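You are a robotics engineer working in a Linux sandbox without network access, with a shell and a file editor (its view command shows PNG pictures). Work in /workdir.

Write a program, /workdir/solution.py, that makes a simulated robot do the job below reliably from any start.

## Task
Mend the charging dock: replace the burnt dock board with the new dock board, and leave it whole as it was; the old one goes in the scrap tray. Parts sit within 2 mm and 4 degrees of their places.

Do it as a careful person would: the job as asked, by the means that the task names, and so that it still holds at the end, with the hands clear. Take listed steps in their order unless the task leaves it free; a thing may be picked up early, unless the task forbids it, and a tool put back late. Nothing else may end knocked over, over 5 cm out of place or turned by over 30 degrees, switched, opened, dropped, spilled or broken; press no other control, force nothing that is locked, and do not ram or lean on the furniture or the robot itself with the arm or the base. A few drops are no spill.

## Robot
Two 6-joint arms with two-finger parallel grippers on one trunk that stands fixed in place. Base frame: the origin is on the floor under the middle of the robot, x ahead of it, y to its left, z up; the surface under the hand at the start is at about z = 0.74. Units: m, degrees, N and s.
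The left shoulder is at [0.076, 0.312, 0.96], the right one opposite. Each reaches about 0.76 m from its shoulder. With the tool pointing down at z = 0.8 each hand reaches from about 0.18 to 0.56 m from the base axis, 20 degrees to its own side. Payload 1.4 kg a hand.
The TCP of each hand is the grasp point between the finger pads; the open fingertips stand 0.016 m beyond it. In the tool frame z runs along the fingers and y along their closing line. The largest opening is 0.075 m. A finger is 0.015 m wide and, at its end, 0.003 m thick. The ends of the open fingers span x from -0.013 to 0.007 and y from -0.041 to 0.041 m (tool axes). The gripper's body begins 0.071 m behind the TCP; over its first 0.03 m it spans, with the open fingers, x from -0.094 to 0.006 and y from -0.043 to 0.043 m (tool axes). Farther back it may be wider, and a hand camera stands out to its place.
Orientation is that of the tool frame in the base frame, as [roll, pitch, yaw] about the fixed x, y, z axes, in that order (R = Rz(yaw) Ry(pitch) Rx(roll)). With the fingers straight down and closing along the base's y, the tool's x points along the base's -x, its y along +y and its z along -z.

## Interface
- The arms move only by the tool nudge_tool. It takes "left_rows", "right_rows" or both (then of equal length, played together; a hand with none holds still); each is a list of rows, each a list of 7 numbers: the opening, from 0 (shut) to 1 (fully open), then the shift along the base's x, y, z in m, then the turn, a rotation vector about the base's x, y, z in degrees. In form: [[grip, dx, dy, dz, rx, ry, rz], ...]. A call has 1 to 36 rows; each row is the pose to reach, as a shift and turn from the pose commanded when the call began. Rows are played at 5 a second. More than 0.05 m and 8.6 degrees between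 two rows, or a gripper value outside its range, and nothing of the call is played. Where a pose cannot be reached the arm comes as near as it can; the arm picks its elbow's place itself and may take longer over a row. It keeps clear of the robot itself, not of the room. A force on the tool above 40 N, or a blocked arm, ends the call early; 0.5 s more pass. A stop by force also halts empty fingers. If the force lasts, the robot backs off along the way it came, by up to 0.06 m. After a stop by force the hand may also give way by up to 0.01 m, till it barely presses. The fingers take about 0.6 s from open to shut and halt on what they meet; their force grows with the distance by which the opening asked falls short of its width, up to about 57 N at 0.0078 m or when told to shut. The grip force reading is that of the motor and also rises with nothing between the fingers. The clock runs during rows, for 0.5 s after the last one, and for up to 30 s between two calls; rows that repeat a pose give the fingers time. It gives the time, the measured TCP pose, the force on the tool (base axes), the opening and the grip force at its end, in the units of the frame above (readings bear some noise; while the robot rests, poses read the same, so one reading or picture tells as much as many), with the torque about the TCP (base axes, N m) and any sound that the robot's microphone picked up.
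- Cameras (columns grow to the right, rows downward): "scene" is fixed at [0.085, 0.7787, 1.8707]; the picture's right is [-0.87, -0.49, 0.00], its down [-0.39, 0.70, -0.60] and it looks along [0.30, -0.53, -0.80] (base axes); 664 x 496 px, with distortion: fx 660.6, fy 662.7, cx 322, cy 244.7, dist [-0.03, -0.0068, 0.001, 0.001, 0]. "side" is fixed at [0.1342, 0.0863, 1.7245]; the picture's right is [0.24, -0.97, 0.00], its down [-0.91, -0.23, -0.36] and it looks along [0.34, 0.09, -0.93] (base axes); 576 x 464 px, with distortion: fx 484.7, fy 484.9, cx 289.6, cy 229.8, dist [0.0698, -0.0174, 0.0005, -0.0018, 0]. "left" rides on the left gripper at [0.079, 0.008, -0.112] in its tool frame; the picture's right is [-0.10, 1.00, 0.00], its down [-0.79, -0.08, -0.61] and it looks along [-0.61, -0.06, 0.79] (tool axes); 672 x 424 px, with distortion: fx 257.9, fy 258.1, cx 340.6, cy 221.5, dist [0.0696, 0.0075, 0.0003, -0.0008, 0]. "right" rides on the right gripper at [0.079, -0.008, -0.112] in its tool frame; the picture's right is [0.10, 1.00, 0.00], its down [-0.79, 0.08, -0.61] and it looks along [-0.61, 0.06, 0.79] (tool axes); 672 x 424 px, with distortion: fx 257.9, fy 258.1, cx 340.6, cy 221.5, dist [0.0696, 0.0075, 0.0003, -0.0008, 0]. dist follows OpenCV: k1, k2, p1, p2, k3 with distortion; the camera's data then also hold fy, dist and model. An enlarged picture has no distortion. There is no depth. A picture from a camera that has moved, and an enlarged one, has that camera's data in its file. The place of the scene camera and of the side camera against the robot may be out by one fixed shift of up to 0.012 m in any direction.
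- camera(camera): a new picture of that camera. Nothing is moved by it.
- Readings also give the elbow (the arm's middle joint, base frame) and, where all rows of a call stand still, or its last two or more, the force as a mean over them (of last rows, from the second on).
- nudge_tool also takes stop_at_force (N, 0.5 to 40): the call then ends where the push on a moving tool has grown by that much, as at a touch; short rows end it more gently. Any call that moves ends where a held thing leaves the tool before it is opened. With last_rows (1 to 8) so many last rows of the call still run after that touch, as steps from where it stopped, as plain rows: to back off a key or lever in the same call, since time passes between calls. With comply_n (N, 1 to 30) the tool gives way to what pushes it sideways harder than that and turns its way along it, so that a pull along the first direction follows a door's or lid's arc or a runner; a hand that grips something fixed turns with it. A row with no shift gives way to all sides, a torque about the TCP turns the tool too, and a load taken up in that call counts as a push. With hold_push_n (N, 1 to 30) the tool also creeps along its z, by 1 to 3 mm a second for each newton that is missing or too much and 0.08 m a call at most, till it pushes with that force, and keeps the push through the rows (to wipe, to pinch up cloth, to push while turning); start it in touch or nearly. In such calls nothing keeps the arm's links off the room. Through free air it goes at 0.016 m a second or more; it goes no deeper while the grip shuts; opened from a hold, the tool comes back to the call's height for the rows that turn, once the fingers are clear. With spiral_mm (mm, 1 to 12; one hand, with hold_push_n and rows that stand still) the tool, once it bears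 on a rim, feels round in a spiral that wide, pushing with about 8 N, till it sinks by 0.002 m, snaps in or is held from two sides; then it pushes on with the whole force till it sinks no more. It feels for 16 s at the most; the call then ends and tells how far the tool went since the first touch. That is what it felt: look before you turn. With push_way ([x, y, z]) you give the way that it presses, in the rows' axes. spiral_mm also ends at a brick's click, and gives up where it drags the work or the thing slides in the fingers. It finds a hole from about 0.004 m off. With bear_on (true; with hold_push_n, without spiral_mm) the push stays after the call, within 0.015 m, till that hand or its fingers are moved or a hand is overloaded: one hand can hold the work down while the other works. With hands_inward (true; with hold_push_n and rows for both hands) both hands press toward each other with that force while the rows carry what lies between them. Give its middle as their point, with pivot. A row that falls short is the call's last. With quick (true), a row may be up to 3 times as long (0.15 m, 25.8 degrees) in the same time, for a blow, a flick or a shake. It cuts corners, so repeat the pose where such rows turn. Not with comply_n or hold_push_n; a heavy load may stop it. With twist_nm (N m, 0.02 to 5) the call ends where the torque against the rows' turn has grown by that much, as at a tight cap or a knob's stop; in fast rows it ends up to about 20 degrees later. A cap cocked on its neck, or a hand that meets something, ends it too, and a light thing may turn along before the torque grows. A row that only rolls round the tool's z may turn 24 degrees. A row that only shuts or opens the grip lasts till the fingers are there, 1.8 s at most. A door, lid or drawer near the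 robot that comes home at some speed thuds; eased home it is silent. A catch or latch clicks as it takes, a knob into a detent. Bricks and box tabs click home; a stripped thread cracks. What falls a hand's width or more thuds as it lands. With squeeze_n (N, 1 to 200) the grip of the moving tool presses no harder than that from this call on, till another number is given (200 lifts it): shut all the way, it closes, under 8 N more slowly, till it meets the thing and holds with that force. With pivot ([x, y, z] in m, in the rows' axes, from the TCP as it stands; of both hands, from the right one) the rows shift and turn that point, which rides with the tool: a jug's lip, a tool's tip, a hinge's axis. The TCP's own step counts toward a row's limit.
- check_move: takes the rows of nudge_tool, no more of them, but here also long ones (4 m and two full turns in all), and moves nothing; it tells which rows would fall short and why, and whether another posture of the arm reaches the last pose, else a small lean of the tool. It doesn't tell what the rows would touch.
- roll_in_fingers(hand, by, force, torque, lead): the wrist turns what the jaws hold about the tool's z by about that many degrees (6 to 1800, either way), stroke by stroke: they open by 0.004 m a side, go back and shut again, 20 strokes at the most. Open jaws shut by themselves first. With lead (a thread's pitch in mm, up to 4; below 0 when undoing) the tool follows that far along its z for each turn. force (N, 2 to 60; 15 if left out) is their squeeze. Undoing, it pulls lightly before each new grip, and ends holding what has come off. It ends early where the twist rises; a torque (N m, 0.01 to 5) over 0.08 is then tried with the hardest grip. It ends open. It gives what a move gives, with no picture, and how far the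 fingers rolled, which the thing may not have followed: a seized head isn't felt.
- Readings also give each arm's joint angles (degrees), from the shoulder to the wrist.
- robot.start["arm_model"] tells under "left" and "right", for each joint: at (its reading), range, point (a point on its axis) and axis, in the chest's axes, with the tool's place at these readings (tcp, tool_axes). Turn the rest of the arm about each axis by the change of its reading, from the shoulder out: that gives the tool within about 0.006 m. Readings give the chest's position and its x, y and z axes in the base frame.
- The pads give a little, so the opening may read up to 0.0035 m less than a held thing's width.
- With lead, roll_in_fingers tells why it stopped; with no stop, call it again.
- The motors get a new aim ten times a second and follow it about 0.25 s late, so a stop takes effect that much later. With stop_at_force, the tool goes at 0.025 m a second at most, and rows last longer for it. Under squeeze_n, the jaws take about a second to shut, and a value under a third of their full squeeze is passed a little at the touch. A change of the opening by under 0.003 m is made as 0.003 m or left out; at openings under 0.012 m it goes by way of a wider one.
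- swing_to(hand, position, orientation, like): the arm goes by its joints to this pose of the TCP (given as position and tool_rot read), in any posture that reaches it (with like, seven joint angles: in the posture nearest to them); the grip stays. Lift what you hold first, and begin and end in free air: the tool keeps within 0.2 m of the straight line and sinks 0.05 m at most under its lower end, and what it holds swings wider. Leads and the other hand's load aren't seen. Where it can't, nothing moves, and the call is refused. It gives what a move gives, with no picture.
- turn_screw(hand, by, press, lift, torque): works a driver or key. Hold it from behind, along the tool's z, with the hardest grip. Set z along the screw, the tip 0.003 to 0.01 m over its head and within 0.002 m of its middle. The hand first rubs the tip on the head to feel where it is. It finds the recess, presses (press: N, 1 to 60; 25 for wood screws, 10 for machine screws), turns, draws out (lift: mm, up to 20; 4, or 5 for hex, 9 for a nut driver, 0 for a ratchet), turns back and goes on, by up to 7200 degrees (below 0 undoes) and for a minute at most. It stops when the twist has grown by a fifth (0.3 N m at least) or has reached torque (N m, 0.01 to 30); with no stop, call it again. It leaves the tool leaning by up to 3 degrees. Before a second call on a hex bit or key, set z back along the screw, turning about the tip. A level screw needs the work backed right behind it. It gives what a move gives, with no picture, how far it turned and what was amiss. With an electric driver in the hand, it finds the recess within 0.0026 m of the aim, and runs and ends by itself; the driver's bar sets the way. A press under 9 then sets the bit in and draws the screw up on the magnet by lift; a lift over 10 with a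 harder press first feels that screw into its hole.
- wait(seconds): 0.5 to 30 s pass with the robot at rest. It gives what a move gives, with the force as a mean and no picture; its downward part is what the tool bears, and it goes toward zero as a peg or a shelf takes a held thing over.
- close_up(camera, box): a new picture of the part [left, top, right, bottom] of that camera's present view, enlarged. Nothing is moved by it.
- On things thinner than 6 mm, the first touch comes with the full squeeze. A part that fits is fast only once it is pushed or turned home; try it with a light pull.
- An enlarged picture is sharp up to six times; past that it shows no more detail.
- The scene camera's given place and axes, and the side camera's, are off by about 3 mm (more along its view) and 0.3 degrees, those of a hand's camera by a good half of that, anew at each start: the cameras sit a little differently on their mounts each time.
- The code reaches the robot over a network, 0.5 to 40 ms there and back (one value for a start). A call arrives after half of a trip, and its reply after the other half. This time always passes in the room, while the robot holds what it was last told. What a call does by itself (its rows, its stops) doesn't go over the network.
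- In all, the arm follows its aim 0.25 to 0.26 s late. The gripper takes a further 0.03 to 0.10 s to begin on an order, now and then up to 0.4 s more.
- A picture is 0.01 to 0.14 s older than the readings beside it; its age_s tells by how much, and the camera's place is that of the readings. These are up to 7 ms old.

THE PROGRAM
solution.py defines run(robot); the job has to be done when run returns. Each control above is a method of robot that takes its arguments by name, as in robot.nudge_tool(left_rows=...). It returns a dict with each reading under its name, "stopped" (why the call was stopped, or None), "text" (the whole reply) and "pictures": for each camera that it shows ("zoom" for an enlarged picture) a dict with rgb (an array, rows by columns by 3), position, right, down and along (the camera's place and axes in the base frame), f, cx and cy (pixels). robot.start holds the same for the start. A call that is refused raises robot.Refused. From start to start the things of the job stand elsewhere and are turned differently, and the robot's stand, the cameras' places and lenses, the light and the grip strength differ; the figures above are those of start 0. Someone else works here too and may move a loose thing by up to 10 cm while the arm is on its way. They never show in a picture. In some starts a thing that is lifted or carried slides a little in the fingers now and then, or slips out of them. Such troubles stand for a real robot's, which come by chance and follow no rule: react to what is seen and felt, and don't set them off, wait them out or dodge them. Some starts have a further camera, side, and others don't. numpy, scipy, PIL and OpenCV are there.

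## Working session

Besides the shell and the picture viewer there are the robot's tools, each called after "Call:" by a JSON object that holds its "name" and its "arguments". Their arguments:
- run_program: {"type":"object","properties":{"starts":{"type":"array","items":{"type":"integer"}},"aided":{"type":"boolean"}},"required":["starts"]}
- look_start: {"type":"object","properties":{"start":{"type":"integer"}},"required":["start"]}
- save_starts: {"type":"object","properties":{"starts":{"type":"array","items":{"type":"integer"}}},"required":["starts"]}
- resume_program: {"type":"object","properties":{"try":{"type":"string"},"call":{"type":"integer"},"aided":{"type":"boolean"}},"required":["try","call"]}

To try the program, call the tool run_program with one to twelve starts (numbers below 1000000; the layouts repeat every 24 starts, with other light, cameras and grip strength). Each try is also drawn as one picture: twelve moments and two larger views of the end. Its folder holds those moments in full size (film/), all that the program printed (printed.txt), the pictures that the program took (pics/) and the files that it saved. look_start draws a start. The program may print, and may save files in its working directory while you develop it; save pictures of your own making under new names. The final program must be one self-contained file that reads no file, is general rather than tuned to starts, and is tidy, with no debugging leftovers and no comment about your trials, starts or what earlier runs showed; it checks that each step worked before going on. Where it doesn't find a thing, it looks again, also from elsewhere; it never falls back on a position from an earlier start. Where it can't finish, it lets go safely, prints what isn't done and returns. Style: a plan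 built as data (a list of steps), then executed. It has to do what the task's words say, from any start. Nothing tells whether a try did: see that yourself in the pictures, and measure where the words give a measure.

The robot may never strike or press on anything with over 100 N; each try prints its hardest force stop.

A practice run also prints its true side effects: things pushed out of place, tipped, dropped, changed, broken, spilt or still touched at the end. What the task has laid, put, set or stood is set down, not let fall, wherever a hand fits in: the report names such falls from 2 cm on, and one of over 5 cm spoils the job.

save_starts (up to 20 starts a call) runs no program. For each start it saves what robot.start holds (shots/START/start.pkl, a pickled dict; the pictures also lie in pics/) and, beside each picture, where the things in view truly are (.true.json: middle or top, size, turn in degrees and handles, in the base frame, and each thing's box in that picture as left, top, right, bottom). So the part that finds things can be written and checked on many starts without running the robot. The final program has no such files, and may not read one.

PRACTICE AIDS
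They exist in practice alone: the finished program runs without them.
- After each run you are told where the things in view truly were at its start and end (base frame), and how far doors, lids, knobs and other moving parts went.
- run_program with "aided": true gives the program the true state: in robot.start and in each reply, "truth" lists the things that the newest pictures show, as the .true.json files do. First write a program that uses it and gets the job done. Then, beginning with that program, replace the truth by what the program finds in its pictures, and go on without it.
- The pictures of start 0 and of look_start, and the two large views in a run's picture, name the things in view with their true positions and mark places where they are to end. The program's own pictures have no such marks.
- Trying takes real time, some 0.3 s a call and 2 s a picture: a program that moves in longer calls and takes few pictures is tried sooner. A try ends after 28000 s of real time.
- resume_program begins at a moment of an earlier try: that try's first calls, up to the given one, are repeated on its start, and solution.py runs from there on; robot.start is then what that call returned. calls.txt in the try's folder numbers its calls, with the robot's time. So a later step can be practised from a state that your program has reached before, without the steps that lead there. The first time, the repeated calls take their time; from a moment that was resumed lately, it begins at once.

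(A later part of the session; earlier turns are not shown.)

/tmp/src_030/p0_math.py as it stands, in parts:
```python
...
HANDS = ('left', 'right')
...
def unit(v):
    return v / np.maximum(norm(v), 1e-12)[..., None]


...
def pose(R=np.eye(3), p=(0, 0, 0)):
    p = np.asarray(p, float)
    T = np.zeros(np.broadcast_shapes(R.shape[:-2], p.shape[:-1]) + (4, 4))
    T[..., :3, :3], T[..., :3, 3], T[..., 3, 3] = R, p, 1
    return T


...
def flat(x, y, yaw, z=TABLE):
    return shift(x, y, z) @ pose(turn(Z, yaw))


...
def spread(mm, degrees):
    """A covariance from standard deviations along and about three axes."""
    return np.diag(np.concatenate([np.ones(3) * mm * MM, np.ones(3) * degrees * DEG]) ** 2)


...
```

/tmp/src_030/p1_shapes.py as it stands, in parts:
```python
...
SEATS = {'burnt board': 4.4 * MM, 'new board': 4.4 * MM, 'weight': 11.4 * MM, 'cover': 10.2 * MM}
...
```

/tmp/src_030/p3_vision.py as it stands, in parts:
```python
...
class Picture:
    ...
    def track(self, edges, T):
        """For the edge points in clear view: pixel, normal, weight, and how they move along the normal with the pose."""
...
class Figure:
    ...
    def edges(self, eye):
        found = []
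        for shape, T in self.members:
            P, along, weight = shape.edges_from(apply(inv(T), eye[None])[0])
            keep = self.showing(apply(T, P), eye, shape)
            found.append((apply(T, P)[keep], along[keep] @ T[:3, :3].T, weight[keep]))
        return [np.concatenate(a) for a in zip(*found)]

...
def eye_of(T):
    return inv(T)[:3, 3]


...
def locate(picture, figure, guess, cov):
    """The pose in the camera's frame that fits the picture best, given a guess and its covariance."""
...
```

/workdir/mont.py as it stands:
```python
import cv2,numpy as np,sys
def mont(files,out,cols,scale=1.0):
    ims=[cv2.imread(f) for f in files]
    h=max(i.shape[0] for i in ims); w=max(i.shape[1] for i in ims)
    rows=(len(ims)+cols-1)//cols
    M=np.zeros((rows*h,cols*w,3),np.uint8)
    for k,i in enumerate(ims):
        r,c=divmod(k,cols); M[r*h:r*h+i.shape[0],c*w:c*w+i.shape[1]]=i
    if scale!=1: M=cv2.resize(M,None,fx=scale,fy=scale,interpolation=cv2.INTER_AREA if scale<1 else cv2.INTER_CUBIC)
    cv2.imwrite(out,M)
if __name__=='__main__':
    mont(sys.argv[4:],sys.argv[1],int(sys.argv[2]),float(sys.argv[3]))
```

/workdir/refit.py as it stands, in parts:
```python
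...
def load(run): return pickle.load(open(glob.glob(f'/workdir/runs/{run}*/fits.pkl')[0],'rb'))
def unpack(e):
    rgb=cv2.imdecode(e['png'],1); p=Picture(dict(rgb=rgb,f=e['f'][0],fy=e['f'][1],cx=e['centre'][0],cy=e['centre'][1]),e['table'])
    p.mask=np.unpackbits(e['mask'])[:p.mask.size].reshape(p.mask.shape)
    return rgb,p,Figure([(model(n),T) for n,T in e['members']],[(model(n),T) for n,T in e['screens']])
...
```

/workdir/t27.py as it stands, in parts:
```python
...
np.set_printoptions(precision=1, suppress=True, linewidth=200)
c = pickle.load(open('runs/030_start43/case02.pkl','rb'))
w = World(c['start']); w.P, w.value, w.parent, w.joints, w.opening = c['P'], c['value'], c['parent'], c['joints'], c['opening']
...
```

View /workdir/runs/031_start43/film.png

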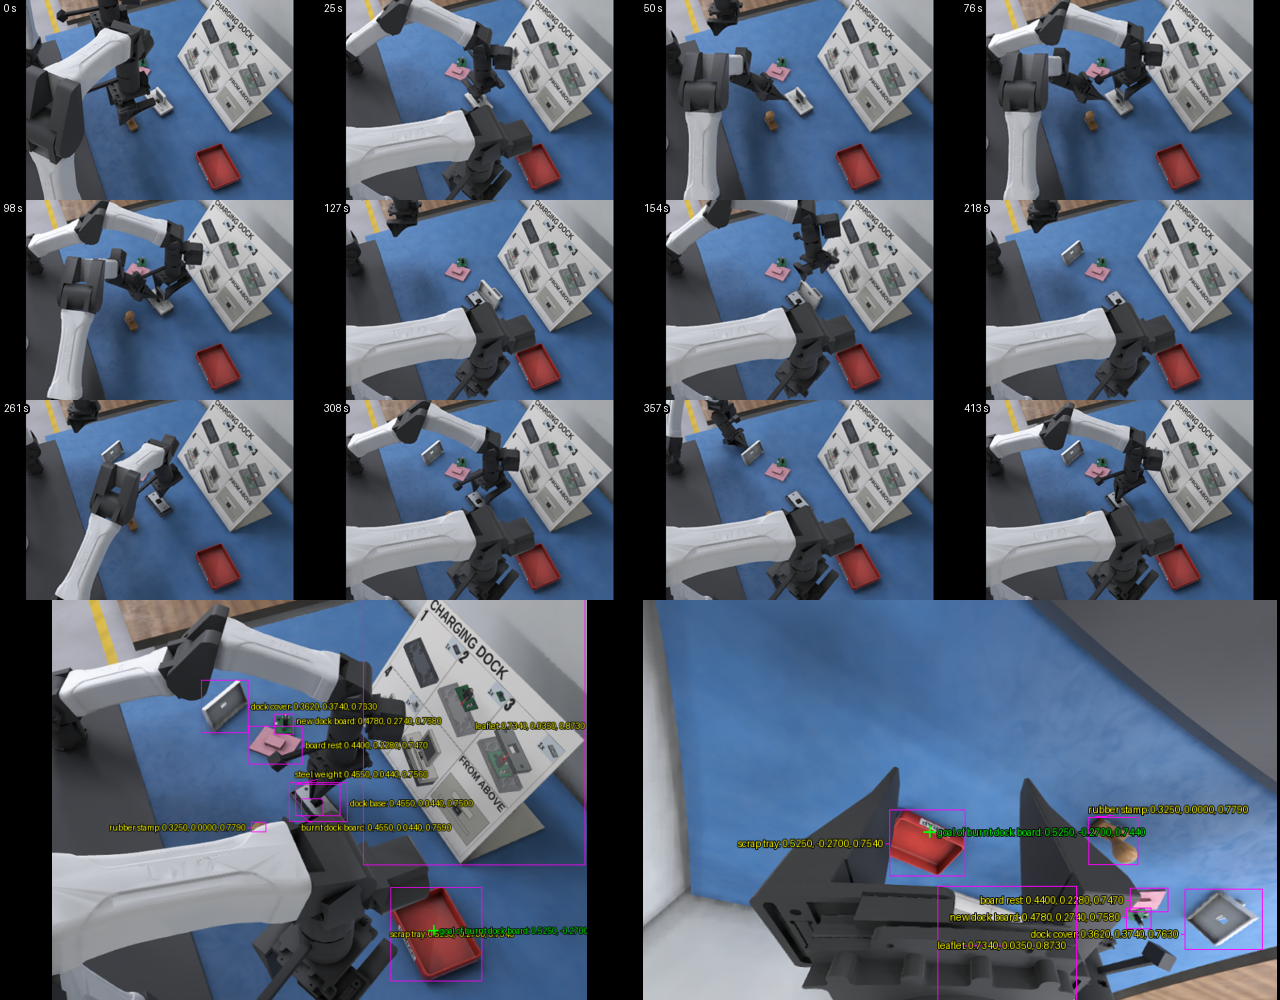

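```bash
cd /workdir && cut -c1-230 runs/031_start43/printed.txt | sed -E 's/ sd \[[^]]*\]//' | sed -n 89,116p; grep -h "examine" runs/02[5-9]*/printed.txt runs/030*/printed.txt | grep -E " (left|right) " | awk '{print $3,$4,$5}' | sort | uniq -c | sort -rn | head -0; grep -hE "examine #[0-9]+ (left|right) " runs/02[5-9]*/printed.txt runs/030*/printed.txt | sed -E 's/.*(left|right) ([a-z ]+) n[0-9]+ at \([^)]*\) t[0-9]+/\2/' | sort | cut -c1-100
```

```text
  examine #43 scene cover n10 at (374,336,31.3 y31.8 t106.0) t392 merit 1.05 q0.73 s1.00 c0.69 (377,342,23.2 y28.9 t105.1)
  examine #44 side cover n7 at (383,365,54.9 y-32.7 t120.0) t395 merit 0.67 q0.43 s1.00 c0.54 (367,369,34.5 y27.5 t119.2)
  examine #45 side cover n33 at (445,38,10.2 y-80.2 t0.0) t403 merit 0.96 q0.60 s1.00 c0.71 (453,43,-4.0 y-79.6 t5.6)
  examine #46 side cover n4 at (367,372,-0.1 y21.0 t0.0) t408
  see#46 c100 scene cover ok q0.73 s1.00 c0.69 inn [ 5.   6.6  6.2  0.9  3.  -0. ] (375,337,29.0 y28.9 t105.0) err [ -1.1 -11.3  -2. ] -1.1 tt106 
  travel c101 left (360,363,122.8 y134.3 t179.9) err [1.4 0.1 1. ]
  examine #47 left cover n8 at (376,342,23.5 y28.9 t105.0) t411 merit 1.13 q0.74 s0.95 c0.86 (373,340,41.3 y-150.6 t114.5)
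  see#47 c102 left cover ok q0.74 s0.95 c0.86 inn [-12.5  -1.8  20.6   9.4   0.8   0.8] (375,335,41.9 y-150.9 t115.3) err [ -0.4 -14.6   5.7] 179.1 tt106 
  travel c103 left (253,330,234.7 y155.1 t179.5) err [2.  2.5 2. ]
  find cover True in ['side', 'scene'] bar 0.9 t413
  leg cover left tilt 0 w56 goal True (339,352,13.1 y30.0 t26.9) t417
  fingers c106 left (0.075,) -> 75.0 0.1N
  travel c108 left (333,405,84.8 y-60.6 t136.3) err [-1.7 -2.8 -0.6]
  see#50 c109 left cover ok q0.72 s1.00 c0.84 inn [-10.   11.1   3.5  -0.2   0.4  -1.9] (370,342,42.1 y-151.2 t113.4) err [-5.5 -7.5  6.9] 178.8 tt106 
  settle c111 left (337,402,73.6 y-60.8 t err [-0.3  0.2  0.2] 0.2 F[0.0, -0.3, -1.0]
  see#51 c112 left cover ok q0.70 s1.00 c0.81 inn [-0.2  0.4 -1.   0.7 -0.3  0. ] (370,341,41.9 y-151.3 t113.5) err [-6.1 -7.8  6.6] 178.7 tt106 
  settle c113 left (344,390,57.6 y-60.9 t err [ 1.2  0.5 -0.4] 0.3 F[0.0, -0.1, 1.1]
  see#52 c114 left cover ok q0.68 s1.00 c0.79 inn [-0.2 -0.  -1.5  1.7 -0.1  0.1] (368,341,40.1 y-151.1 t113.8) err [-7.4 -8.6  4.7] 178.9 tt106 
  settle c115 left (347,378,41.9 y-60.8 t err [-0.2 -0.1 -0.7] 0.2 F[0.7, 0.3, 0.0]
  see#53 c116 left cover ok q0.59 s1.00 c0.66 inn [-0.5  1.4 -0.1  0.1 -0.1 -0. ] (368,341,40.6 y-151.3 t113.8) err [-7.2 -8.4  5.2] 178.7 tt106 
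  settle c118 left (348,379,43.9 y-61.3 t err [0.5 0.6 0.8] 0.3 F[-0.1, 0.0, -0.1]
  fingers c119 left (0.0, 200) -> 0.0 37.8N
While trying to set the cover aside: the fingers have not got the cover
  fingers c121 left (0.075,) -> 74.7 0.0N
  travel c124 left (250,330,229.5 y155.0 t179.7) err [-0.1 -0.3 -0.5]
  examine #56 side cover n7 at (382,365,54.9 y-32.7 t120.0) t440 merit 0.71 q0.54 s1.00 c0.41 (370,355,26.1 y28.5 t128.1)
  examine #57 side cover n31 at (444,38,10.2 y-80.4 t0.0) t448 merit 0.91 q0.55 s0.83 c0.77 (455,44,-8.1 y100.4 t9.3)
  examine #58 side cover n28 at (444,38,10.2 y-80.4 t0.0) t458 merit 1.00 q0.66 s0.60 c0.72 (453,44,-0.5 y100.7 t11.6)
  examine #106 left base n2 at (458,202,-0.1 y-14.7 t0.1) merit 0.00
  examine #107 right base n2 at (450,194,0.0 y-6.3 t0.0) merit 0.00
  examine #113 left base n2 at (462,201,-0.0 y-13.7 t0.0) merit 0.00
  examine #114 right base n2 at (458,185,-0.0 y160.5 t0.1) merit 0.00
  examine #121 left base n4 at (463,194,0.0 y166.2 t0.0) merit 0.00
  examine #124 left burnt board n34 at (453,11,21.6 y-10.7 t129.0) merit 0.64 q0.43 s0.99 c0.40 (439
  examine #129 left base n4 at (445,207,0.1 y-16.2 t0.1) merit 0.00
  examine #138 left base n2 at (459,202,0.0 y-14.1 t0.1) merit 0.00
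  examine #139 right base n2 at (449,196,0.0 y0.6 t0.1) merit 0.00
  examine #146 left base n2 at (459,202,-0.0 y-13.9 t0.1) merit 0.00
  examine #147 right base n2 at (449,197,0.0 y0.8 t0.0) merit 0.00
  examine #153 left base n2 at (462,201,0.1 y-13.8 t0.1) merit 0.00
  examine #154 right base n2 at (457,184,0.0 y158.7 t0.1) merit 0.00
  examine #161 left base n4 at (463,194,0.0 y165.7 t0.0) merit 0.00
  examine #165 left base n2 at (241,337,0.0 y-113.8 t0.0) merit 0.00
  examine #166 left base n2 at (342,-60,0.0 y-34.6 t0.0) merit 0.00
  examine #168 left base n2 at (463,204,0.0 y-14.9 t0.0) merit 0.00
  examine #169 left burnt board n34 at (448,16,25.5 y49.4 t130.0) merit 0.70 q0.44 s0.95 c0.46 (445,
  examine #173 left base n2 at (238,330,0.0 y-90.4 t0.1) merit 0.00
  examine #174 left base n2 at (341,-59,0.0 y-35.2 t0.1) merit 0.00
  examine #178 left base n2 at (458,202,-0.1 y-14.2 t0.0) merit 0.00
  examine #179 right base n2 at (451,197,-0.0 y-0.5 t0.1) merit 0.00
  examine #181 right base n2 at (369,-70,0.0 y133.6 t0.1) merit 0.00
  examine #182 left base n2 at (360,-67,0.0 y-46.2 t0.1) merit 0.00
  examine #186 left base n2 at (458,202,-0.0 y-14.6 t0.1) merit 0.00
  examine #187 right base n2 at (450,196,0.0 y-1.2 t0.0) merit 0.00
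  examine #189 left base n2 at (449,332,-0.0 y-49.3 t0.1) merit 0.00
  examine #193 left base n2 at (462,202,-0.0 y-14.5 t0.0) merit 0.00
  examine #194 right base n2 at (458,185,-0.0 y160.6 t0.1) merit 0.00
  examine #196 right base n2 at (367,-71,0.0 y135.9 t0.0) merit 0.00
  examine #197 left base n2 at (351,132,0.0 y-117.2 t0.0) merit 0.00
  examine #198 left base n2 at (362,-64,-0.0 y135.7 t0.0) merit 0.00
  examine #201 left base n4 at (463,194,0.0 y166.0 t0.0) merit 0.00
  examine #208 left base n2 at (463,203,-0.0 y-15.0 t0.0) merit 0.00
  examine #209 left base n2 at (352,-62,0.0 y-46.3 t0.0) merit 0.00
  examine #210 left base n2 at (256,331,0.0 y-115.2 t0.1) merit 0.00
  examine #210 left burnt board n30 at (391,-24,21.6 y-87.1 t117.0) merit 0.81 q0.47 s0.97 c0.62 (38
  examine #217 left base n2 at (352,-62,0.0 y-46.3 t0.0) merit 0.00
  examine #218 left base n2 at (252,324,0.0 y-114.2 t0.0) merit 0.00
  examine #218 left base n2 at (459,202,0.0 y-14.3 t0.0) merit 0.00
  examine #219 right base n2 at (448,196,0.0 y0.4 t0.1) merit 0.00
  examine #225 right base n2 at (368,-69,0.0 y135.6 t0.0) merit 0.00
  examine #226 left base n2 at (360,-66,0.0 y-45.6 t0.0) merit 0.00
  examine #226 left base n2 at (459,202,-0.0 y-14.4 t0.1) merit 0.00
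  examine #227 right base n2 at (451,199,0.0 y1.1 t0.0) merit 0.00
  examine #233 left base n2 at (450,333,-0.0 y-80.5 t0.0) merit 0.00
  examine #233 left base n2 at (462,202,-0.0 y-14.4 t0.1) merit 0.00
  examine #234 right base n2 at (457,185,-0.0 y160.5 t0.1) merit 0.00
  examine #240 right base n2 at (366,-70,0.0 y135.4 t0.0) merit 0.00
  examine #241 left base n2 at (352,133,-0.0 y-114.5 t0.0) merit 0.00
  examine #241 left base n4 at (463,194,0.1 y165.5 t0.1) merit 0.00
  examine #242 left base n2 at (350,-53,-0.0 y135.7 t0.0) merit 0.00
  examine #248 left base n2 at (462,203,0.0 y-14.9 t0.0) merit 0.00
  examine #248 left burnt board n34 at (448,17,25.5 y45.5 t130.0) merit 0.65 q0.42 s0.98 c0.40 (441,
  examine #252 left base n2 at (353,-61,-0.0 y-47.2 t0.1) merit 0.00
  examine #253 left base n2 at (250,328,0.0 y-114.3 t0.1) merit 0.00
  examine #258 left base n2 at (457,202,0.0 y-14.7 t0.1) merit 0.00
  examine #259 right base n2 at (451,195,-0.0 y-5.3 t0.0) merit 0.00
  examine #260 left base n2 at (251,329,0.0 y-116.3 t0.1) merit 0.00
  examine #261 left base n2 at (344,-62,-0.1 y-34.3 t0.0) merit 0.00
  examine #266 left base n2 at (458,202,0.0 y-14.6 t0.1) merit 0.00
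  examine #267 right base n2 at (451,195,0.0 y-5.1 t0.0) merit 0.00
  examine #268 left base n2 at (361,-66,-0.0 y-46.0 t0.1) merit 0.00
  examine #269 right base n2 at (367,-71,0.0 y-44.5 t0.0) merit 0.00
  examine #273 left base n2 at (462,201,0.0 y-12.7 t0.1) merit 0.00
  examine #274 right base n2 at (457,185,0.0 y160.9 t0.1) merit 0.00
  examine #281 left base n2 at (463,194,-0.0 y166.1 t0.0) merit 0.00
  examine #282 right base n2 at (367,-70,-0.0 y135.1 t0.0) merit 0.00
  examine #283 left base n2 at (350,132,0.0 y-116.9 t0.0) merit 0.00
  examine #283 left base n2 at (413,206,0.0 y163.0 t0.0) merit 0.00
  examine #284 left base n2 at (353,-57,0.0 y133.8 t0.0) merit 0.00
  examine #286 left burnt board n34 at (448,18,25.5 y46.7 t130.0) merit 0.73 q0.46 s0.95 c0.50 (437,
  examine #289 left base n2 at (462,203,0.0 y-15.0 t0.0) merit 0.00
  examine #293 left base n2 at (255,331,-0.0 y-113.4 t0.1) merit 0.00
  examine #299 left base n2 at (458,202,-0.1 y-13.6 t0.0) merit 0.00
  examine #300 left base n2 at (256,330,0.1 y-113.8 t0.0) merit 0.00
  examine #300 right base n2 at (454,197,0.0 y-19.5 t0.0) merit 0.00
  examine #307 left base n2 at (459,202,-0.0 y-13.8 t0.1) merit 0.00
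  examine #308 right base n2 at (368,-69,0.0 y135.7 t0.0) merit 0.00
  examine #308 right base n2 at (454,198,-0.0 y-19.6 t0.0) merit 0.00
  examine #309 left base n2 at (360,-67,-0.0 y-45.8 t0.1) merit 0.00
  examine #314 left base n2 at (462,201,0.0 y-13.5 t0.1) merit 0.00
  examine #315 right base n2 at (459,186,0.0 y159.9 t0.1) merit 0.00
  examine #317 left base n2 at (450,341,-0.0 y99.1 t0.0) merit 0.00
  examine #322 left base n2 at (463,193,0.1 y165.8 t0.0) merit 0.00
  examine #323 right base n2 at (366,-72,0.0 y138.1 t0.1) merit 0.00
  examine #324 left base n2 at (352,133,0.0 y-114.4 t0.1) merit 0.00
  examine #324 left base n2 at (415,205,-0.0 y164.1 t0.0) merit 0.00
  examine #325 left base n2 at (351,-55,0.0 y133.9 t0.0) merit 0.00
  examine #330 left base n2 at (462,203,0.0 y-15.3 t0.0) merit 0.00
  examine #331 left burnt board n38 at (450,14,25.4 y51.1 t130.0) merit 0.00
  examine #335 left base n2 at (251,328,-0.0 y-115.4 t0.0) merit 0.00
  examine #336 left base n2 at (354,-59,-0.1 y-46.1 t0.0) merit 0.00
  examine #340 left base n2 at (458,202,0.0 y-14.6 t0.1) merit 0.00
  examine #341 right base n2 at (451,195,-0.0 y-6.7 t0.0) merit 0.00
  examine #343 left base n2 at (251,328,-0.0 y-115.4 t0.0) merit 0.00
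  examine #344 left base n2 at (353,-59,-0.0 y-45.3 t0.0) merit 0.00
  examine #348 left base n2 at (458,202,0.0 y-14.5 t0.1) merit 0.00
  examine #349 right base n2 at (451,196,0.0 y-5.4 t0.0) merit 0.00
  examine #351 right base n2 at (367,-69,-0.0 y136.1 t0.0) merit 0.00
  examine #352 left base n2 at (360,-67,0.0 y-46.6 t0.0) merit 0.00
  examine #355 left base n2 at (463,201,0.0 y-12.6 t0.1) merit 0.00
  examine #356 right base n2 at (456,183,-0.0 y160.4 t0.1) merit 0.00
  examine #360 left base n2 at (449,326,0.0 y-77.1 t0.0) merit 0.00
  examine #363 left base n2 at (464,193,0.1 y165.9 t0.0) merit 0.00
  examine #365 left base n2 at (415,205,-0.0 y164.9 t0.1) merit 0.00
  examine #366 right base n2 at (366,-71,0.1 y136.0 t0.0) merit 0.00
  examine #367 left base n2 at (348,131,0.1 y-113.3 t0.1) merit 0.00
  examine #367 left burnt board n34 at (449,16,25.5 y51.1 t130.0) merit 0.70 q0.45 s1.00 c0.53 (452,
  examine #368 left base n2 at (354,-57,-0.0 y131.3 t0.1) merit 0.00
  examine #371 left base n2 at (462,204,0.0 y-15.5 t0.1) merit 0.00
  examine #379 left base n2 at (252,323,0.0 y-114.3 t0.0) merit 0.00
  examine #381 left base n2 at (458,202,0.0 y-14.6 t0.0) merit 0.00
  examine #382 right base n2 at (450,196,0.0 y-13.6 t0.0) merit 0.00
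  examine #387 left base n2 at (251,323,0.0 y-113.9 t0.0) merit 0.00
  examine #389 left base n2 at (458,201,-0.0 y-14.7 t0.1) merit 0.00
  examine #390 right base n2 at (449,197,-0.0 y-16.2 t0.1) merit 0.00
  examine #395 right base n2 at (368,-69,0.0 y133.3 t0.1) merit 0.00
  examine #396 left base n2 at (360,-66,0.0 y-46.9 t0.0) merit 0.00
  examine #396 left base n2 at (462,201,-0.1 y-14.2 t0.0) merit 0.00
  examine #397 right base n2 at (456,183,-0.0 y160.6 t0.1) merit 0.00
  examine #403 left base n2 at (447,339,0.1 y100.6 t0.0) merit 0.00
  examine #404 left base n2 at (463,194,-0.0 y165.3 t0.1) merit 0.00
  examine #406 left base n2 at (413,206,-0.0 y164.2 t0.1) merit 0.00
  examine #406 left burnt board n34 at (454,11,21.5 y-8.7 t129.0) merit 0.76 q0.45 s0.96 c0.59 (434,
  examine #410 right base n2 at (367,-70,-0.0 y135.2 t0.0) merit 0.00
  examine #411 left base n2 at (350,131,0.0 y-115.8 t0.0) merit 0.00
  examine #412 left base n2 at (363,-65,0.0 y134.4 t0.0) merit 0.00
  examine #412 left base n2 at (462,203,0.0 y-15.5 t0.0) merit 0.00
  examine #422 left base n2 at (353,-62,0.0 y-47.6 t0.0) merit 0.00
  examine #423 left base n2 at (252,327,0.0 y-116.1 t0.0) merit 0.00
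  examine #430 left base n2 at (354,-62,-0.0 y-46.9 t0.0) merit 0.00
  examine #431 left base n2 at (252,327,-0.0 y-116.0 t0.0) merit 0.00
  examine #438 right base n2 at (368,-70,0.0 y136.1 t0.1) merit 0.00
  examine #439 left base n2 at (360,-67,0.0 y-45.3 t0.0) merit 0.00
  examine #446 left base n2 at (447,342,0.0 y99.2 t0.0) merit 0.00
  examine #448 left burnt board n34 at (448,18,25.5 y51.9 t130.0) merit 0.77 q0.51 s0.97 c0.49 (442,
  examine #453 right base n2 at (366,-71,0.0 y135.6 t0.0) merit 0.00
  examine #454 left base n2 at (348,131,0.0 y-115.5 t0.0) merit 0.00
  examine #455 left base n2 at (353,-56,0.0 y133.2 t0.1) merit 0.00
  examine #465 left base n2 at (352,-62,-0.0 y-47.6 t0.0) merit 0.00
  examine #466 left base n2 at (248,322,-0.0 y-114.0 t0.0) merit 0.00
  examine #473 left base n2 at (247,321,0.1 y-113.7 t0.1) merit 0.00
  examine #481 right base n2 at (367,-70,-0.0 y136.4 t0.0) merit 0.00
  examine #482 left base n2 at (360,-67,-0.0 y-46.1 t0.0) merit 0.00
  examine #489 left base n2 at (448,335,-0.0 y-77.0 t0.0) merit 0.00
  examine #496 right base n2 at (366,-71,-0.0 y136.6 t0.0) merit 0.00
  examine #497 left base n2 at (347,131,-0.0 y-113.1 t0.0) merit 0.00
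  examine #498 left base n2 at (355,-57,0.0 y131.8 t0.0) merit 0.00
  examine #55 right base n2 at (462,29,0.1 y-32.0 t0.0) merit 0.70 q0.46 s0.55 c0.52 (466,25,6.4 y14
  examine #58 left base n2 at (459,202,-0.0 y-15.1 t0.1) merit 0.00
  examine #59 right base n2 at (450,196,-0.0 y1.7 t0.1) merit 0.00
  examine #66 left base n2 at (459,202,0.0 y-15.1 t0.1) merit 0.00
  examine #67 right base n2 at (450,196,0.0 y1.2 t0.0) merit 0.00
  examine #73 right base n2 at (458,183,-0.1 y160.5 t0.1) merit 0.00
  examine #75 left base n2 at (462,179,0.0 y-178.8 t0.0) merit 0.00
  examine #81 left base n2 at (463,191,0.0 y165.3 t0.0) merit 0.00
  examine #88 left base n2 at (462,203,0.0 y-15.3 t0.1) merit 0.00
  examine #98 left base n2 at (458,202,0.0 y-14.5 t0.0) merit 0.00
  examine #99 right base n2 at (450,194,0.0 y-6.2 t0.0) merit 0.00
base merit 1.02 q0.63 s0.79 c0.79 (487,-85,1.2 y-77.1 t1.4)
base merit 1.16 q0.71 s0.93 c0.90 (480,27,2.2 y-65.4 t1.3)
base merit 1.24 q0.77 s1.00 c0.94 (452,34,2.8 y-79.0 t2.2)
burnt board merit 0.88 q0.54 s0.83 c0.68 (364,-76,7.1 y-42.7 t5.9)
burnt board merit 0.90 q0.56 s0.92 c0.67 (375,-45,5.1 y-42.7 t0.4)
burnt board merit 0.92 q0.58 s1.00 c0.68 (459,195,3.8 y-15.3 t0.4)
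burnt board merit 0.93 q0.57 s1.00 c0.72 (458,-66,-0.6 y-137.6 t0.5)
burnt board merit 0.96 q0.57 s0.23 c0.78 (485,-136,2.2 y-163.7 t2.4)
burnt board merit 0.97 q0.61 s1.00 c0.72 (455,-69,1.0 y-143.2 t0.5)
cover merit 1.02 q0.63 s0.99 c0.78 (442,-55,10.2 y-140.3 t24.0)
cover merit 1.06 q0.66 s1.00 c0.80 (361,-49,14.0 y-140.1 t12.9)
cover merit 1.08 q0.64 s0.92 c0.88 (331,324,38.7 y30.5 t105.2)
cover merit 1.08 q0.64 s0.93 c0.88 (331,324,38.8 y30.6 t105.2)
cover merit 1.09 q0.63 s0.83 c0.90 (402,-48,39.6 y-44.5 t111.9)
cover merit 1.09 q0.63 s1.00 c0.92 (404,4,30.6 y-40.9 t105.8)
cover merit 1.11 q0.65 s1.00 c0.91 (482,40,31.9 y-81.1 t106.4)
cover merit 1.11 q0.65 s1.00 c0.91 (485,40,30.5 y-80.8 t106.1)
cover merit 1.11 q0.67 s1.00 c0.88 (486,-137,12.7 y-162.2 t1.8)
cover merit 1.12 q0.66 s0.99 c0.92 (483,39,32.0 y-81.2 t106.2)
cover merit 1.12 q0.66 s1.00 c0.92 (482,39,31.6 y-81.2 t106.2)
cover merit 1.12 q0.66 s1.00 c0.92 (484,40,31.6 y-80.7 t106.4)
cover merit 1.12 q0.67 s1.00 c0.91 (485,41,32.0 y-80.8 t106.3)
cover merit 1.15 q0.70 s1.00 c0.90 (321,-249,1.6 y-150.7 t1.2)
cover merit 1.17 q0.72 s0.84 c0.91 (492,199,11.9 y-28.8 t0.4)
cover merit 1.22 q0.74 s1.00 c0.95 (544,119,-2.3 y179.6 t0.6)
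cover merit 1.23 q0.75 s1.00 c0.96 (543,116,-1.4 y179.9 t0.5)
cover merit 1.29 q0.82 s1.00 c0.96 (307,349,4.1 y30.1 t0.3)
new board merit 0.96 q0.58 s0.87 c0.76 (471,279,2.6 y68.5 t6.1)
new board merit 0.96 q0.59 s1.00 c0.73 (433,319,-1.6 y-27.6 t0.3)
new board merit 0.96 q0.64 s1.00 c0.71 (636,270,1.7 y-74.1 t179.4)
new board merit 0.97 q0.61 s1.00 c0.73 (458,192,5.2 y-15.6 t0.5)
new board merit 0.99 q0.63 s1.00 c0.72 (422,285,0.0 y-90.3 t0.6)
new board merit 1.03 q0.61 s1.00 c0.85 (490,125,2.2 y82.6 t1.8)
new board merit 1.03 q0.64 s1.00 c0.77 (565,205,16.3 y-72.1 t131.4)
new board merit 1.04 q0.60 s1.00 c0.88 (462,12,-1.4 y120.7 t0.4)
new board merit 1.05 q0.63 s0.98 c0.85 (469,391,1.4 y44.8 t7.6)
new board merit 1.09 q0.65 s1.00 c0.88 (661,269,27.5 y105.9 t5.3)
new board merit 1.10 q0.66 s1.00 c0.88 (631,263,-1.9 y104.7 t0.9)
weight merit 0.77 q0.47 s0.71 c0.61 (371,-91,5.9 y-44.2 t17.3)
weight merit 1.18 q0.77 s1.00 c0.81 (260,-170,0.5 y-59.8 t0.7)
weight merit 1.19 q0.77 s1.00 c0.83 (259,-171,0.7 y-60.2 t0.5)
weight merit 1.19 q0.79 s0.92 c0.81 (456,13,15.1 y-140.4 t20.2)
weight merit 1.20 q0.78 s0.96 c0.84 (426,-70,15.0 y-50.4 t16.9)
weight merit 1.24 q0.81 s0.80 c0.87 (491,197,11.2 y-30.1 t0.8)
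weight merit 1.24 q0.81 s0.81 c0.84 (489,200,10.9 y-30.0 t0.3)
weight merit 1.24 q0.81 s0.82 c0.86 (459,191,10.4 y-15.3 t0.6)
weight merit 1.24 q0.82 s0.78 c0.84 (482,-134,9.9 y-161.6 t0.6)
weight merit 1.24 q0.82 s0.85 c0.84 (459,192,11.1 y-15.2 t0.5)
weight merit 1.25 q0.83 s0.78 c0.84 (484,-135,11.1 y-163.5 t0.7)
```

```bash
cd /workdir && python3 mont.py v/a.png 2 1 runs/031_start43/f047_cover.jpg runs/031_start43/f014_cover.jpg runs/031_start43/f021_cover.jpg runs/031_start43/f046_cover.jpg; cat refit.py | head -30
```

```text
import pickle,glob,sys
for f in sorted(glob.glob('/workdir/src/p[0-5]*.py')): exec(open(f).read())
np.set_printoptions(precision=2,suppress=True,linewidth=200)
U=np.array([1e3]*3+[1/DEG]*3)
def load(run): return pickle.load(open(glob.glob(f'/workdir/runs/{run}*/fits.pkl')[0],'rb'))
def unpack(e):
    rgb=cv2.imdecode(e['png'],1); p=Picture(dict(rgb=rgb,f=e['f'][0],fy=e['f'][1],cx=e['centre'][0],cy=e['centre'][1]),e['table'])
    p.mask=np.unpackbits(e['mask'])[:p.mask.size].reshape(p.mask.shape)
    return rgb,p,Figure([(model(n),T) for n,T in e['members']],[(model(n),T) for n,T in e['screens']])
def draw(rgb,p,fig,Ts,out,k=3):
    im=cv2.resize(rgb[:,:,::-1],None,fx=k,fy=k,interpolation=cv2.INTER_CUBIC); allp=[]
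    im=(255*(im/255.)**.7).astype(np.uint8)
    for T,c in zip(Ts,((0,0,255),(0,255,0),(255,255,0))):
        uv=p.project(apply(T,fig.edges(eye_of(T))[0])); allp.append(uv)
        for q in uv[p.mask[p.pixels(uv)]==0]: cv2.circle(im,tuple(int(v) for v in (q+.5)*k),1,c,-1)
    uv=np.vstack(allp)*k; a=np.maximum(uv.min(0)-40,0).astype(int); b=(uv.max(0)+40).astype(int)
    cv2.imwrite(out,im[a[1]:b[1],a[0]:b[0]])
if __name__=='__main__':
    e=[e for e in load(sys.argv[1]) if e['pic']==int(sys.argv[2]) and e['name'].startswith(sys.argv[3])][0]
    rgb,p,fig=unpack(e); fit=locate(p,fig,e['guess'],e['cov']); print(fit[3:],between(e['guess'],fit.pose)*U, 'px/mm',p.f[0]/e['guess'][2,3]/1000)
    f2=p.match(fig.edges(eye_of(e['guess'])),e['guess'],e['guess'],np.linalg.inv(e['cov']),(.5,.35,.3,.3)); print(f2[3:],between(e['guess'],f2.pose)*U)
    draw(rgb,p,fig,[e['guess'],fit.pose],'/workdir/v/a.png',int(sys.argv[4]) if len(sys.argv)>4 else 3)
```

View /workdir/v/a.png

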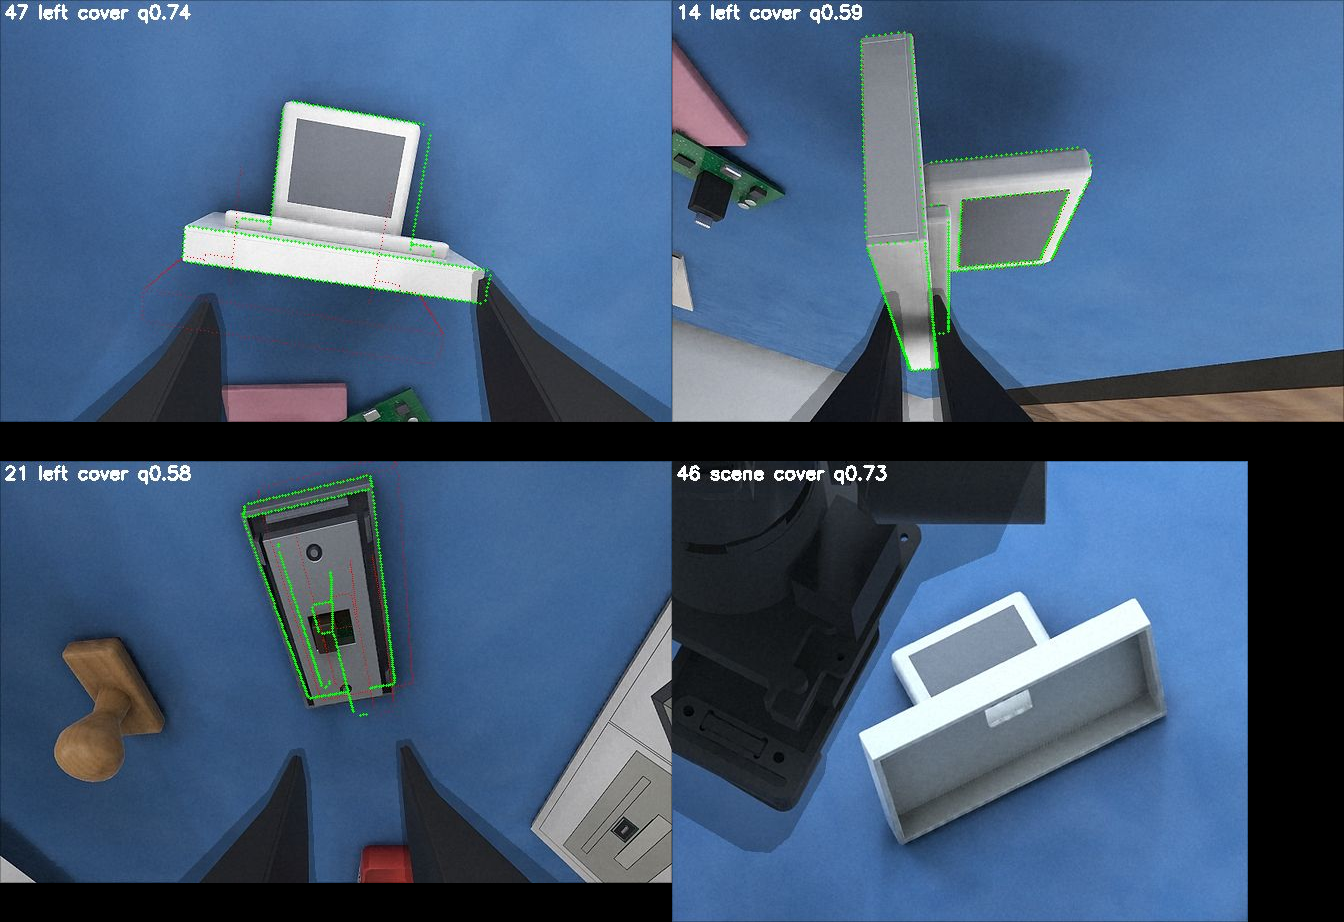

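```bash
cd /workdir && cat > t28.py <<'E'
from refit import *
import random
rows=[]
for run in ('031_start43','030_start43','030_start42','030_start45','029_start44','029_start50','029_start71','028'):
    log=[e for e in load(run) if e['camera'] in HANDS and e['good'] and e['name'] in SEATS and e['name'] in e['truth']]
    big=[e for e in log if np.sqrt(e['cov'][0,0])>.012 or e['truth'][e['name']].get('tilt',0)>50][:9]
    for e in big:
        rgb,p,fig=unpack(e); out=[]
        for yaw in (0,math.pi):
            best=None
            for d in (-.008,0,.008):
                f=locate(p,fig,pose(p=d*unit(e['fit'][:3,3]))@e['fit']@flat(0,0,yaw,0),spread((9,9,6),(8,8,10)))
                if best is None or f.quality+.5*f.colour>best.quality+.5*best.colour: best=f
            W=p.track(fig.edges(eye_of(best.pose)),best.pose)[2].sum()
            out.append(f'q{best.quality:.2f} c{best.colour:.2f} m{best.quality+.5*best.colour:.2f} W{W:.0f} E{W*best.quality:.0f}')
        print(run,e['pic'],e['name'],e['truth'][e['name']].get('tilt',0),' | '.join(out),flush=True)
E
timeout 550 python3 t28.py
```

```text
031_start43 7 cover 106 q0.66 c0.91 m1.12 W296 E196 | q0.54 c0.72 m0.90 W188 E101
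031_start43 9 cover 106 q0.60 c0.89 m1.04 W275 E165 | q0.49 c0.74 m0.86 W171 E85
031_start43 10 cover 106 q0.63 c0.88 m1.07 W269 E168 | q0.49 c0.66 m0.82 W180 E88
031_start43 11 cover 106 q0.60 c0.88 m1.04 W256 E153 | q0.49 c0.58 m0.78 W176 E86
031_start43 12 cover 106 q0.60 c0.80 m1.00 W249 E150 | q0.49 c0.57 m0.77 W171 E84
031_start43 13 cover 106 q0.65 c0.79 m1.05 W215 E140 | q0.42 c0.57 m0.70 W137 E58
031_start43 14 cover 106 q0.59 c0.80 m0.99 W216 E128 | q0.41 c0.71 m0.76 W160 E66
031_start43 21 cover 106 q0.61 c0.68 m0.96 W110 E68 | q0.61 c0.63 m0.92 W260 E159
031_start43 23 cover 106 q0.48 c0.64 m0.80 W299 E142 | q0.72 c0.72 m1.08 W210 E152
030_start43 18 new board 6 q0.58 c0.77 m0.96 W263 E152 | q0.44 c0.56 m0.72 W260 E114
030_start43 42 cover 106 q0.65 c0.90 m1.10 W298 E194 | q0.53 c0.69 m0.87 W195 E103
030_start43 52 cover 106 q0.67 c0.91 m1.12 W297 E198 | q0.55 c0.71 m0.91 W162 E90
030_start43 62 cover 106 q0.65 c0.91 m1.11 W297 E193 | q0.57 c0.71 m0.93 W160 E92
030_start43 72 cover 106 q0.66 c0.92 m1.12 W296 E196 | q0.56 c0.70 m0.91 W165 E92
030_start43 82 cover 106 q0.66 c0.91 m1.11 W298 E195 | q0.54 c0.75 m0.91 W208 E112
030_start43 92 cover 106 q0.66 c0.92 m1.12 W298 E196 | q0.56 c0.70 m0.91 W167 E94
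030_start42 18 new board 0 q0.66 c0.88 m1.10 W260 E171 | q0.51 c0.67 m0.84 W256 E131
030_start42 48 cover 106 q0.63 c0.92 m1.09 W348 E218 | q0.67 c0.81 m1.07 W217 E145
030_start42 52 cover 106 q0.61 c0.66 m0.95 W340 E209 | q0.58 c0.54 m0.85 W213 E125
030_start42 53 cover 106 q0.67 c0.56 m0.95 W312 E210 | q0.54 c0.55 m0.81 W188 E102
030_start42 54 cover 106 q0.70 c0.53 m0.96 W285 E199 | q0.59 c0.42 m0.80 W160 E94
030_start42 55 cover 106 q0.70 c0.47 m0.94 W262 E184 | q0.62 c0.44 m0.84 W161 E100
030_start42 56 cover 106 q0.75 c0.47 m0.98 W234 E175 | q0.61 c0.30 m0.76 W126 E77
030_start42 61 cover 0 q0.75 c0.96 m1.23 W402 E300 | q0.67 c0.94 m1.14 W280 E188
030_start42 89 burnt board 0 q0.53 c0.67 m0.87 W288 E153 | q0.42 c0.55 m0.69 W297 E124
030_start45 18 new board 0 q0.61 c0.86 m1.04 W269 E164 | q0.48 c0.69 m0.82 W269 E128
030_start45 55 cover 0 q0.67 c0.89 m1.11 W270 E180 | q0.45 c0.80 m0.85 W375 E167
030_start45 75 weight 0 q0.81 c0.79 m1.20 W250 E202 | q0.74 c0.82 m1.15 W248 E185
030_start45 98 burnt board 0 q0.63 c0.69 m0.97 W175 E110 | q0.49 c0.57 m0.78 W160 E78
030_start45 129 new board 0 q0.60 c0.88 m1.04 W285 E171 | q0.45 c0.73 m0.81 W295 E133
030_start45 157 weight 0 q0.79 c0.82 m1.20 W247 E195 | q0.77 c0.81 m1.18 W257 E198
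030_start45 183 cover 0 q0.70 c0.90 m1.15 W283 E199 | q0.57 c0.90 m1.02 W327 E186
029_start50 47 cover 12 q0.66 c0.84 m1.08 W316 E210 | q0.49 c0.57 m0.78 W382 E189
029_start50 86 burnt board 0 q0.56 c0.72 m0.92 W283 E159 | q0.46 c0.48 m0.70 W256 E117
029_start50 163 cover 0 q0.74 c0.95 m1.22 W397 E295 | q0.60 c0.78 m0.99 W335 E202
029_start50 174 cover 24 q0.63 c0.78 m1.02 W279 E175 | q0.61 c0.56 m0.89 W279 E171
029_start71 46 cover 0 q0.73 c0.95 m1.21 W308 E226 | q0.56 c0.83 m0.97 W400 E223
029_start71 88 burnt board 0 q0.68 c0.81 m1.08 W249 E169 | q0.52 c0.61 m0.82 W248 E128
028 4 cover 106 q0.64 c0.88 m1.08 W326 E208 | q0.64 c0.78 m1.03 W174 E111
028 5 cover 106 q0.62 c0.85 m1.05 W383 E237 | q0.50 c0.79 m0.89 W260 E129
028 6 cover 106 q0.64 c0.69 m0.98 W345 E220 | q0.55 c0.53 m0.82 W219 E120
028 7 cover 106 q0.63 c0.57 m0.92 W307 E194 | q0.52 c0.34 m0.70 W186 E97
028 8 cover 106 q0.57 c0.52 m0.83 W273 E156 | q0.65 c0.24 m0.77 W167 E109
028 9 cover 106 q0.62 c0.40 m0.81 W247 E152 | q0.58 c0.25 m0.71 W163 E95
028 14 cover 0 q0.82 c0.96 m1.30 W336 E274 | q0.53 c0.85 m0.95 W402 E213
```

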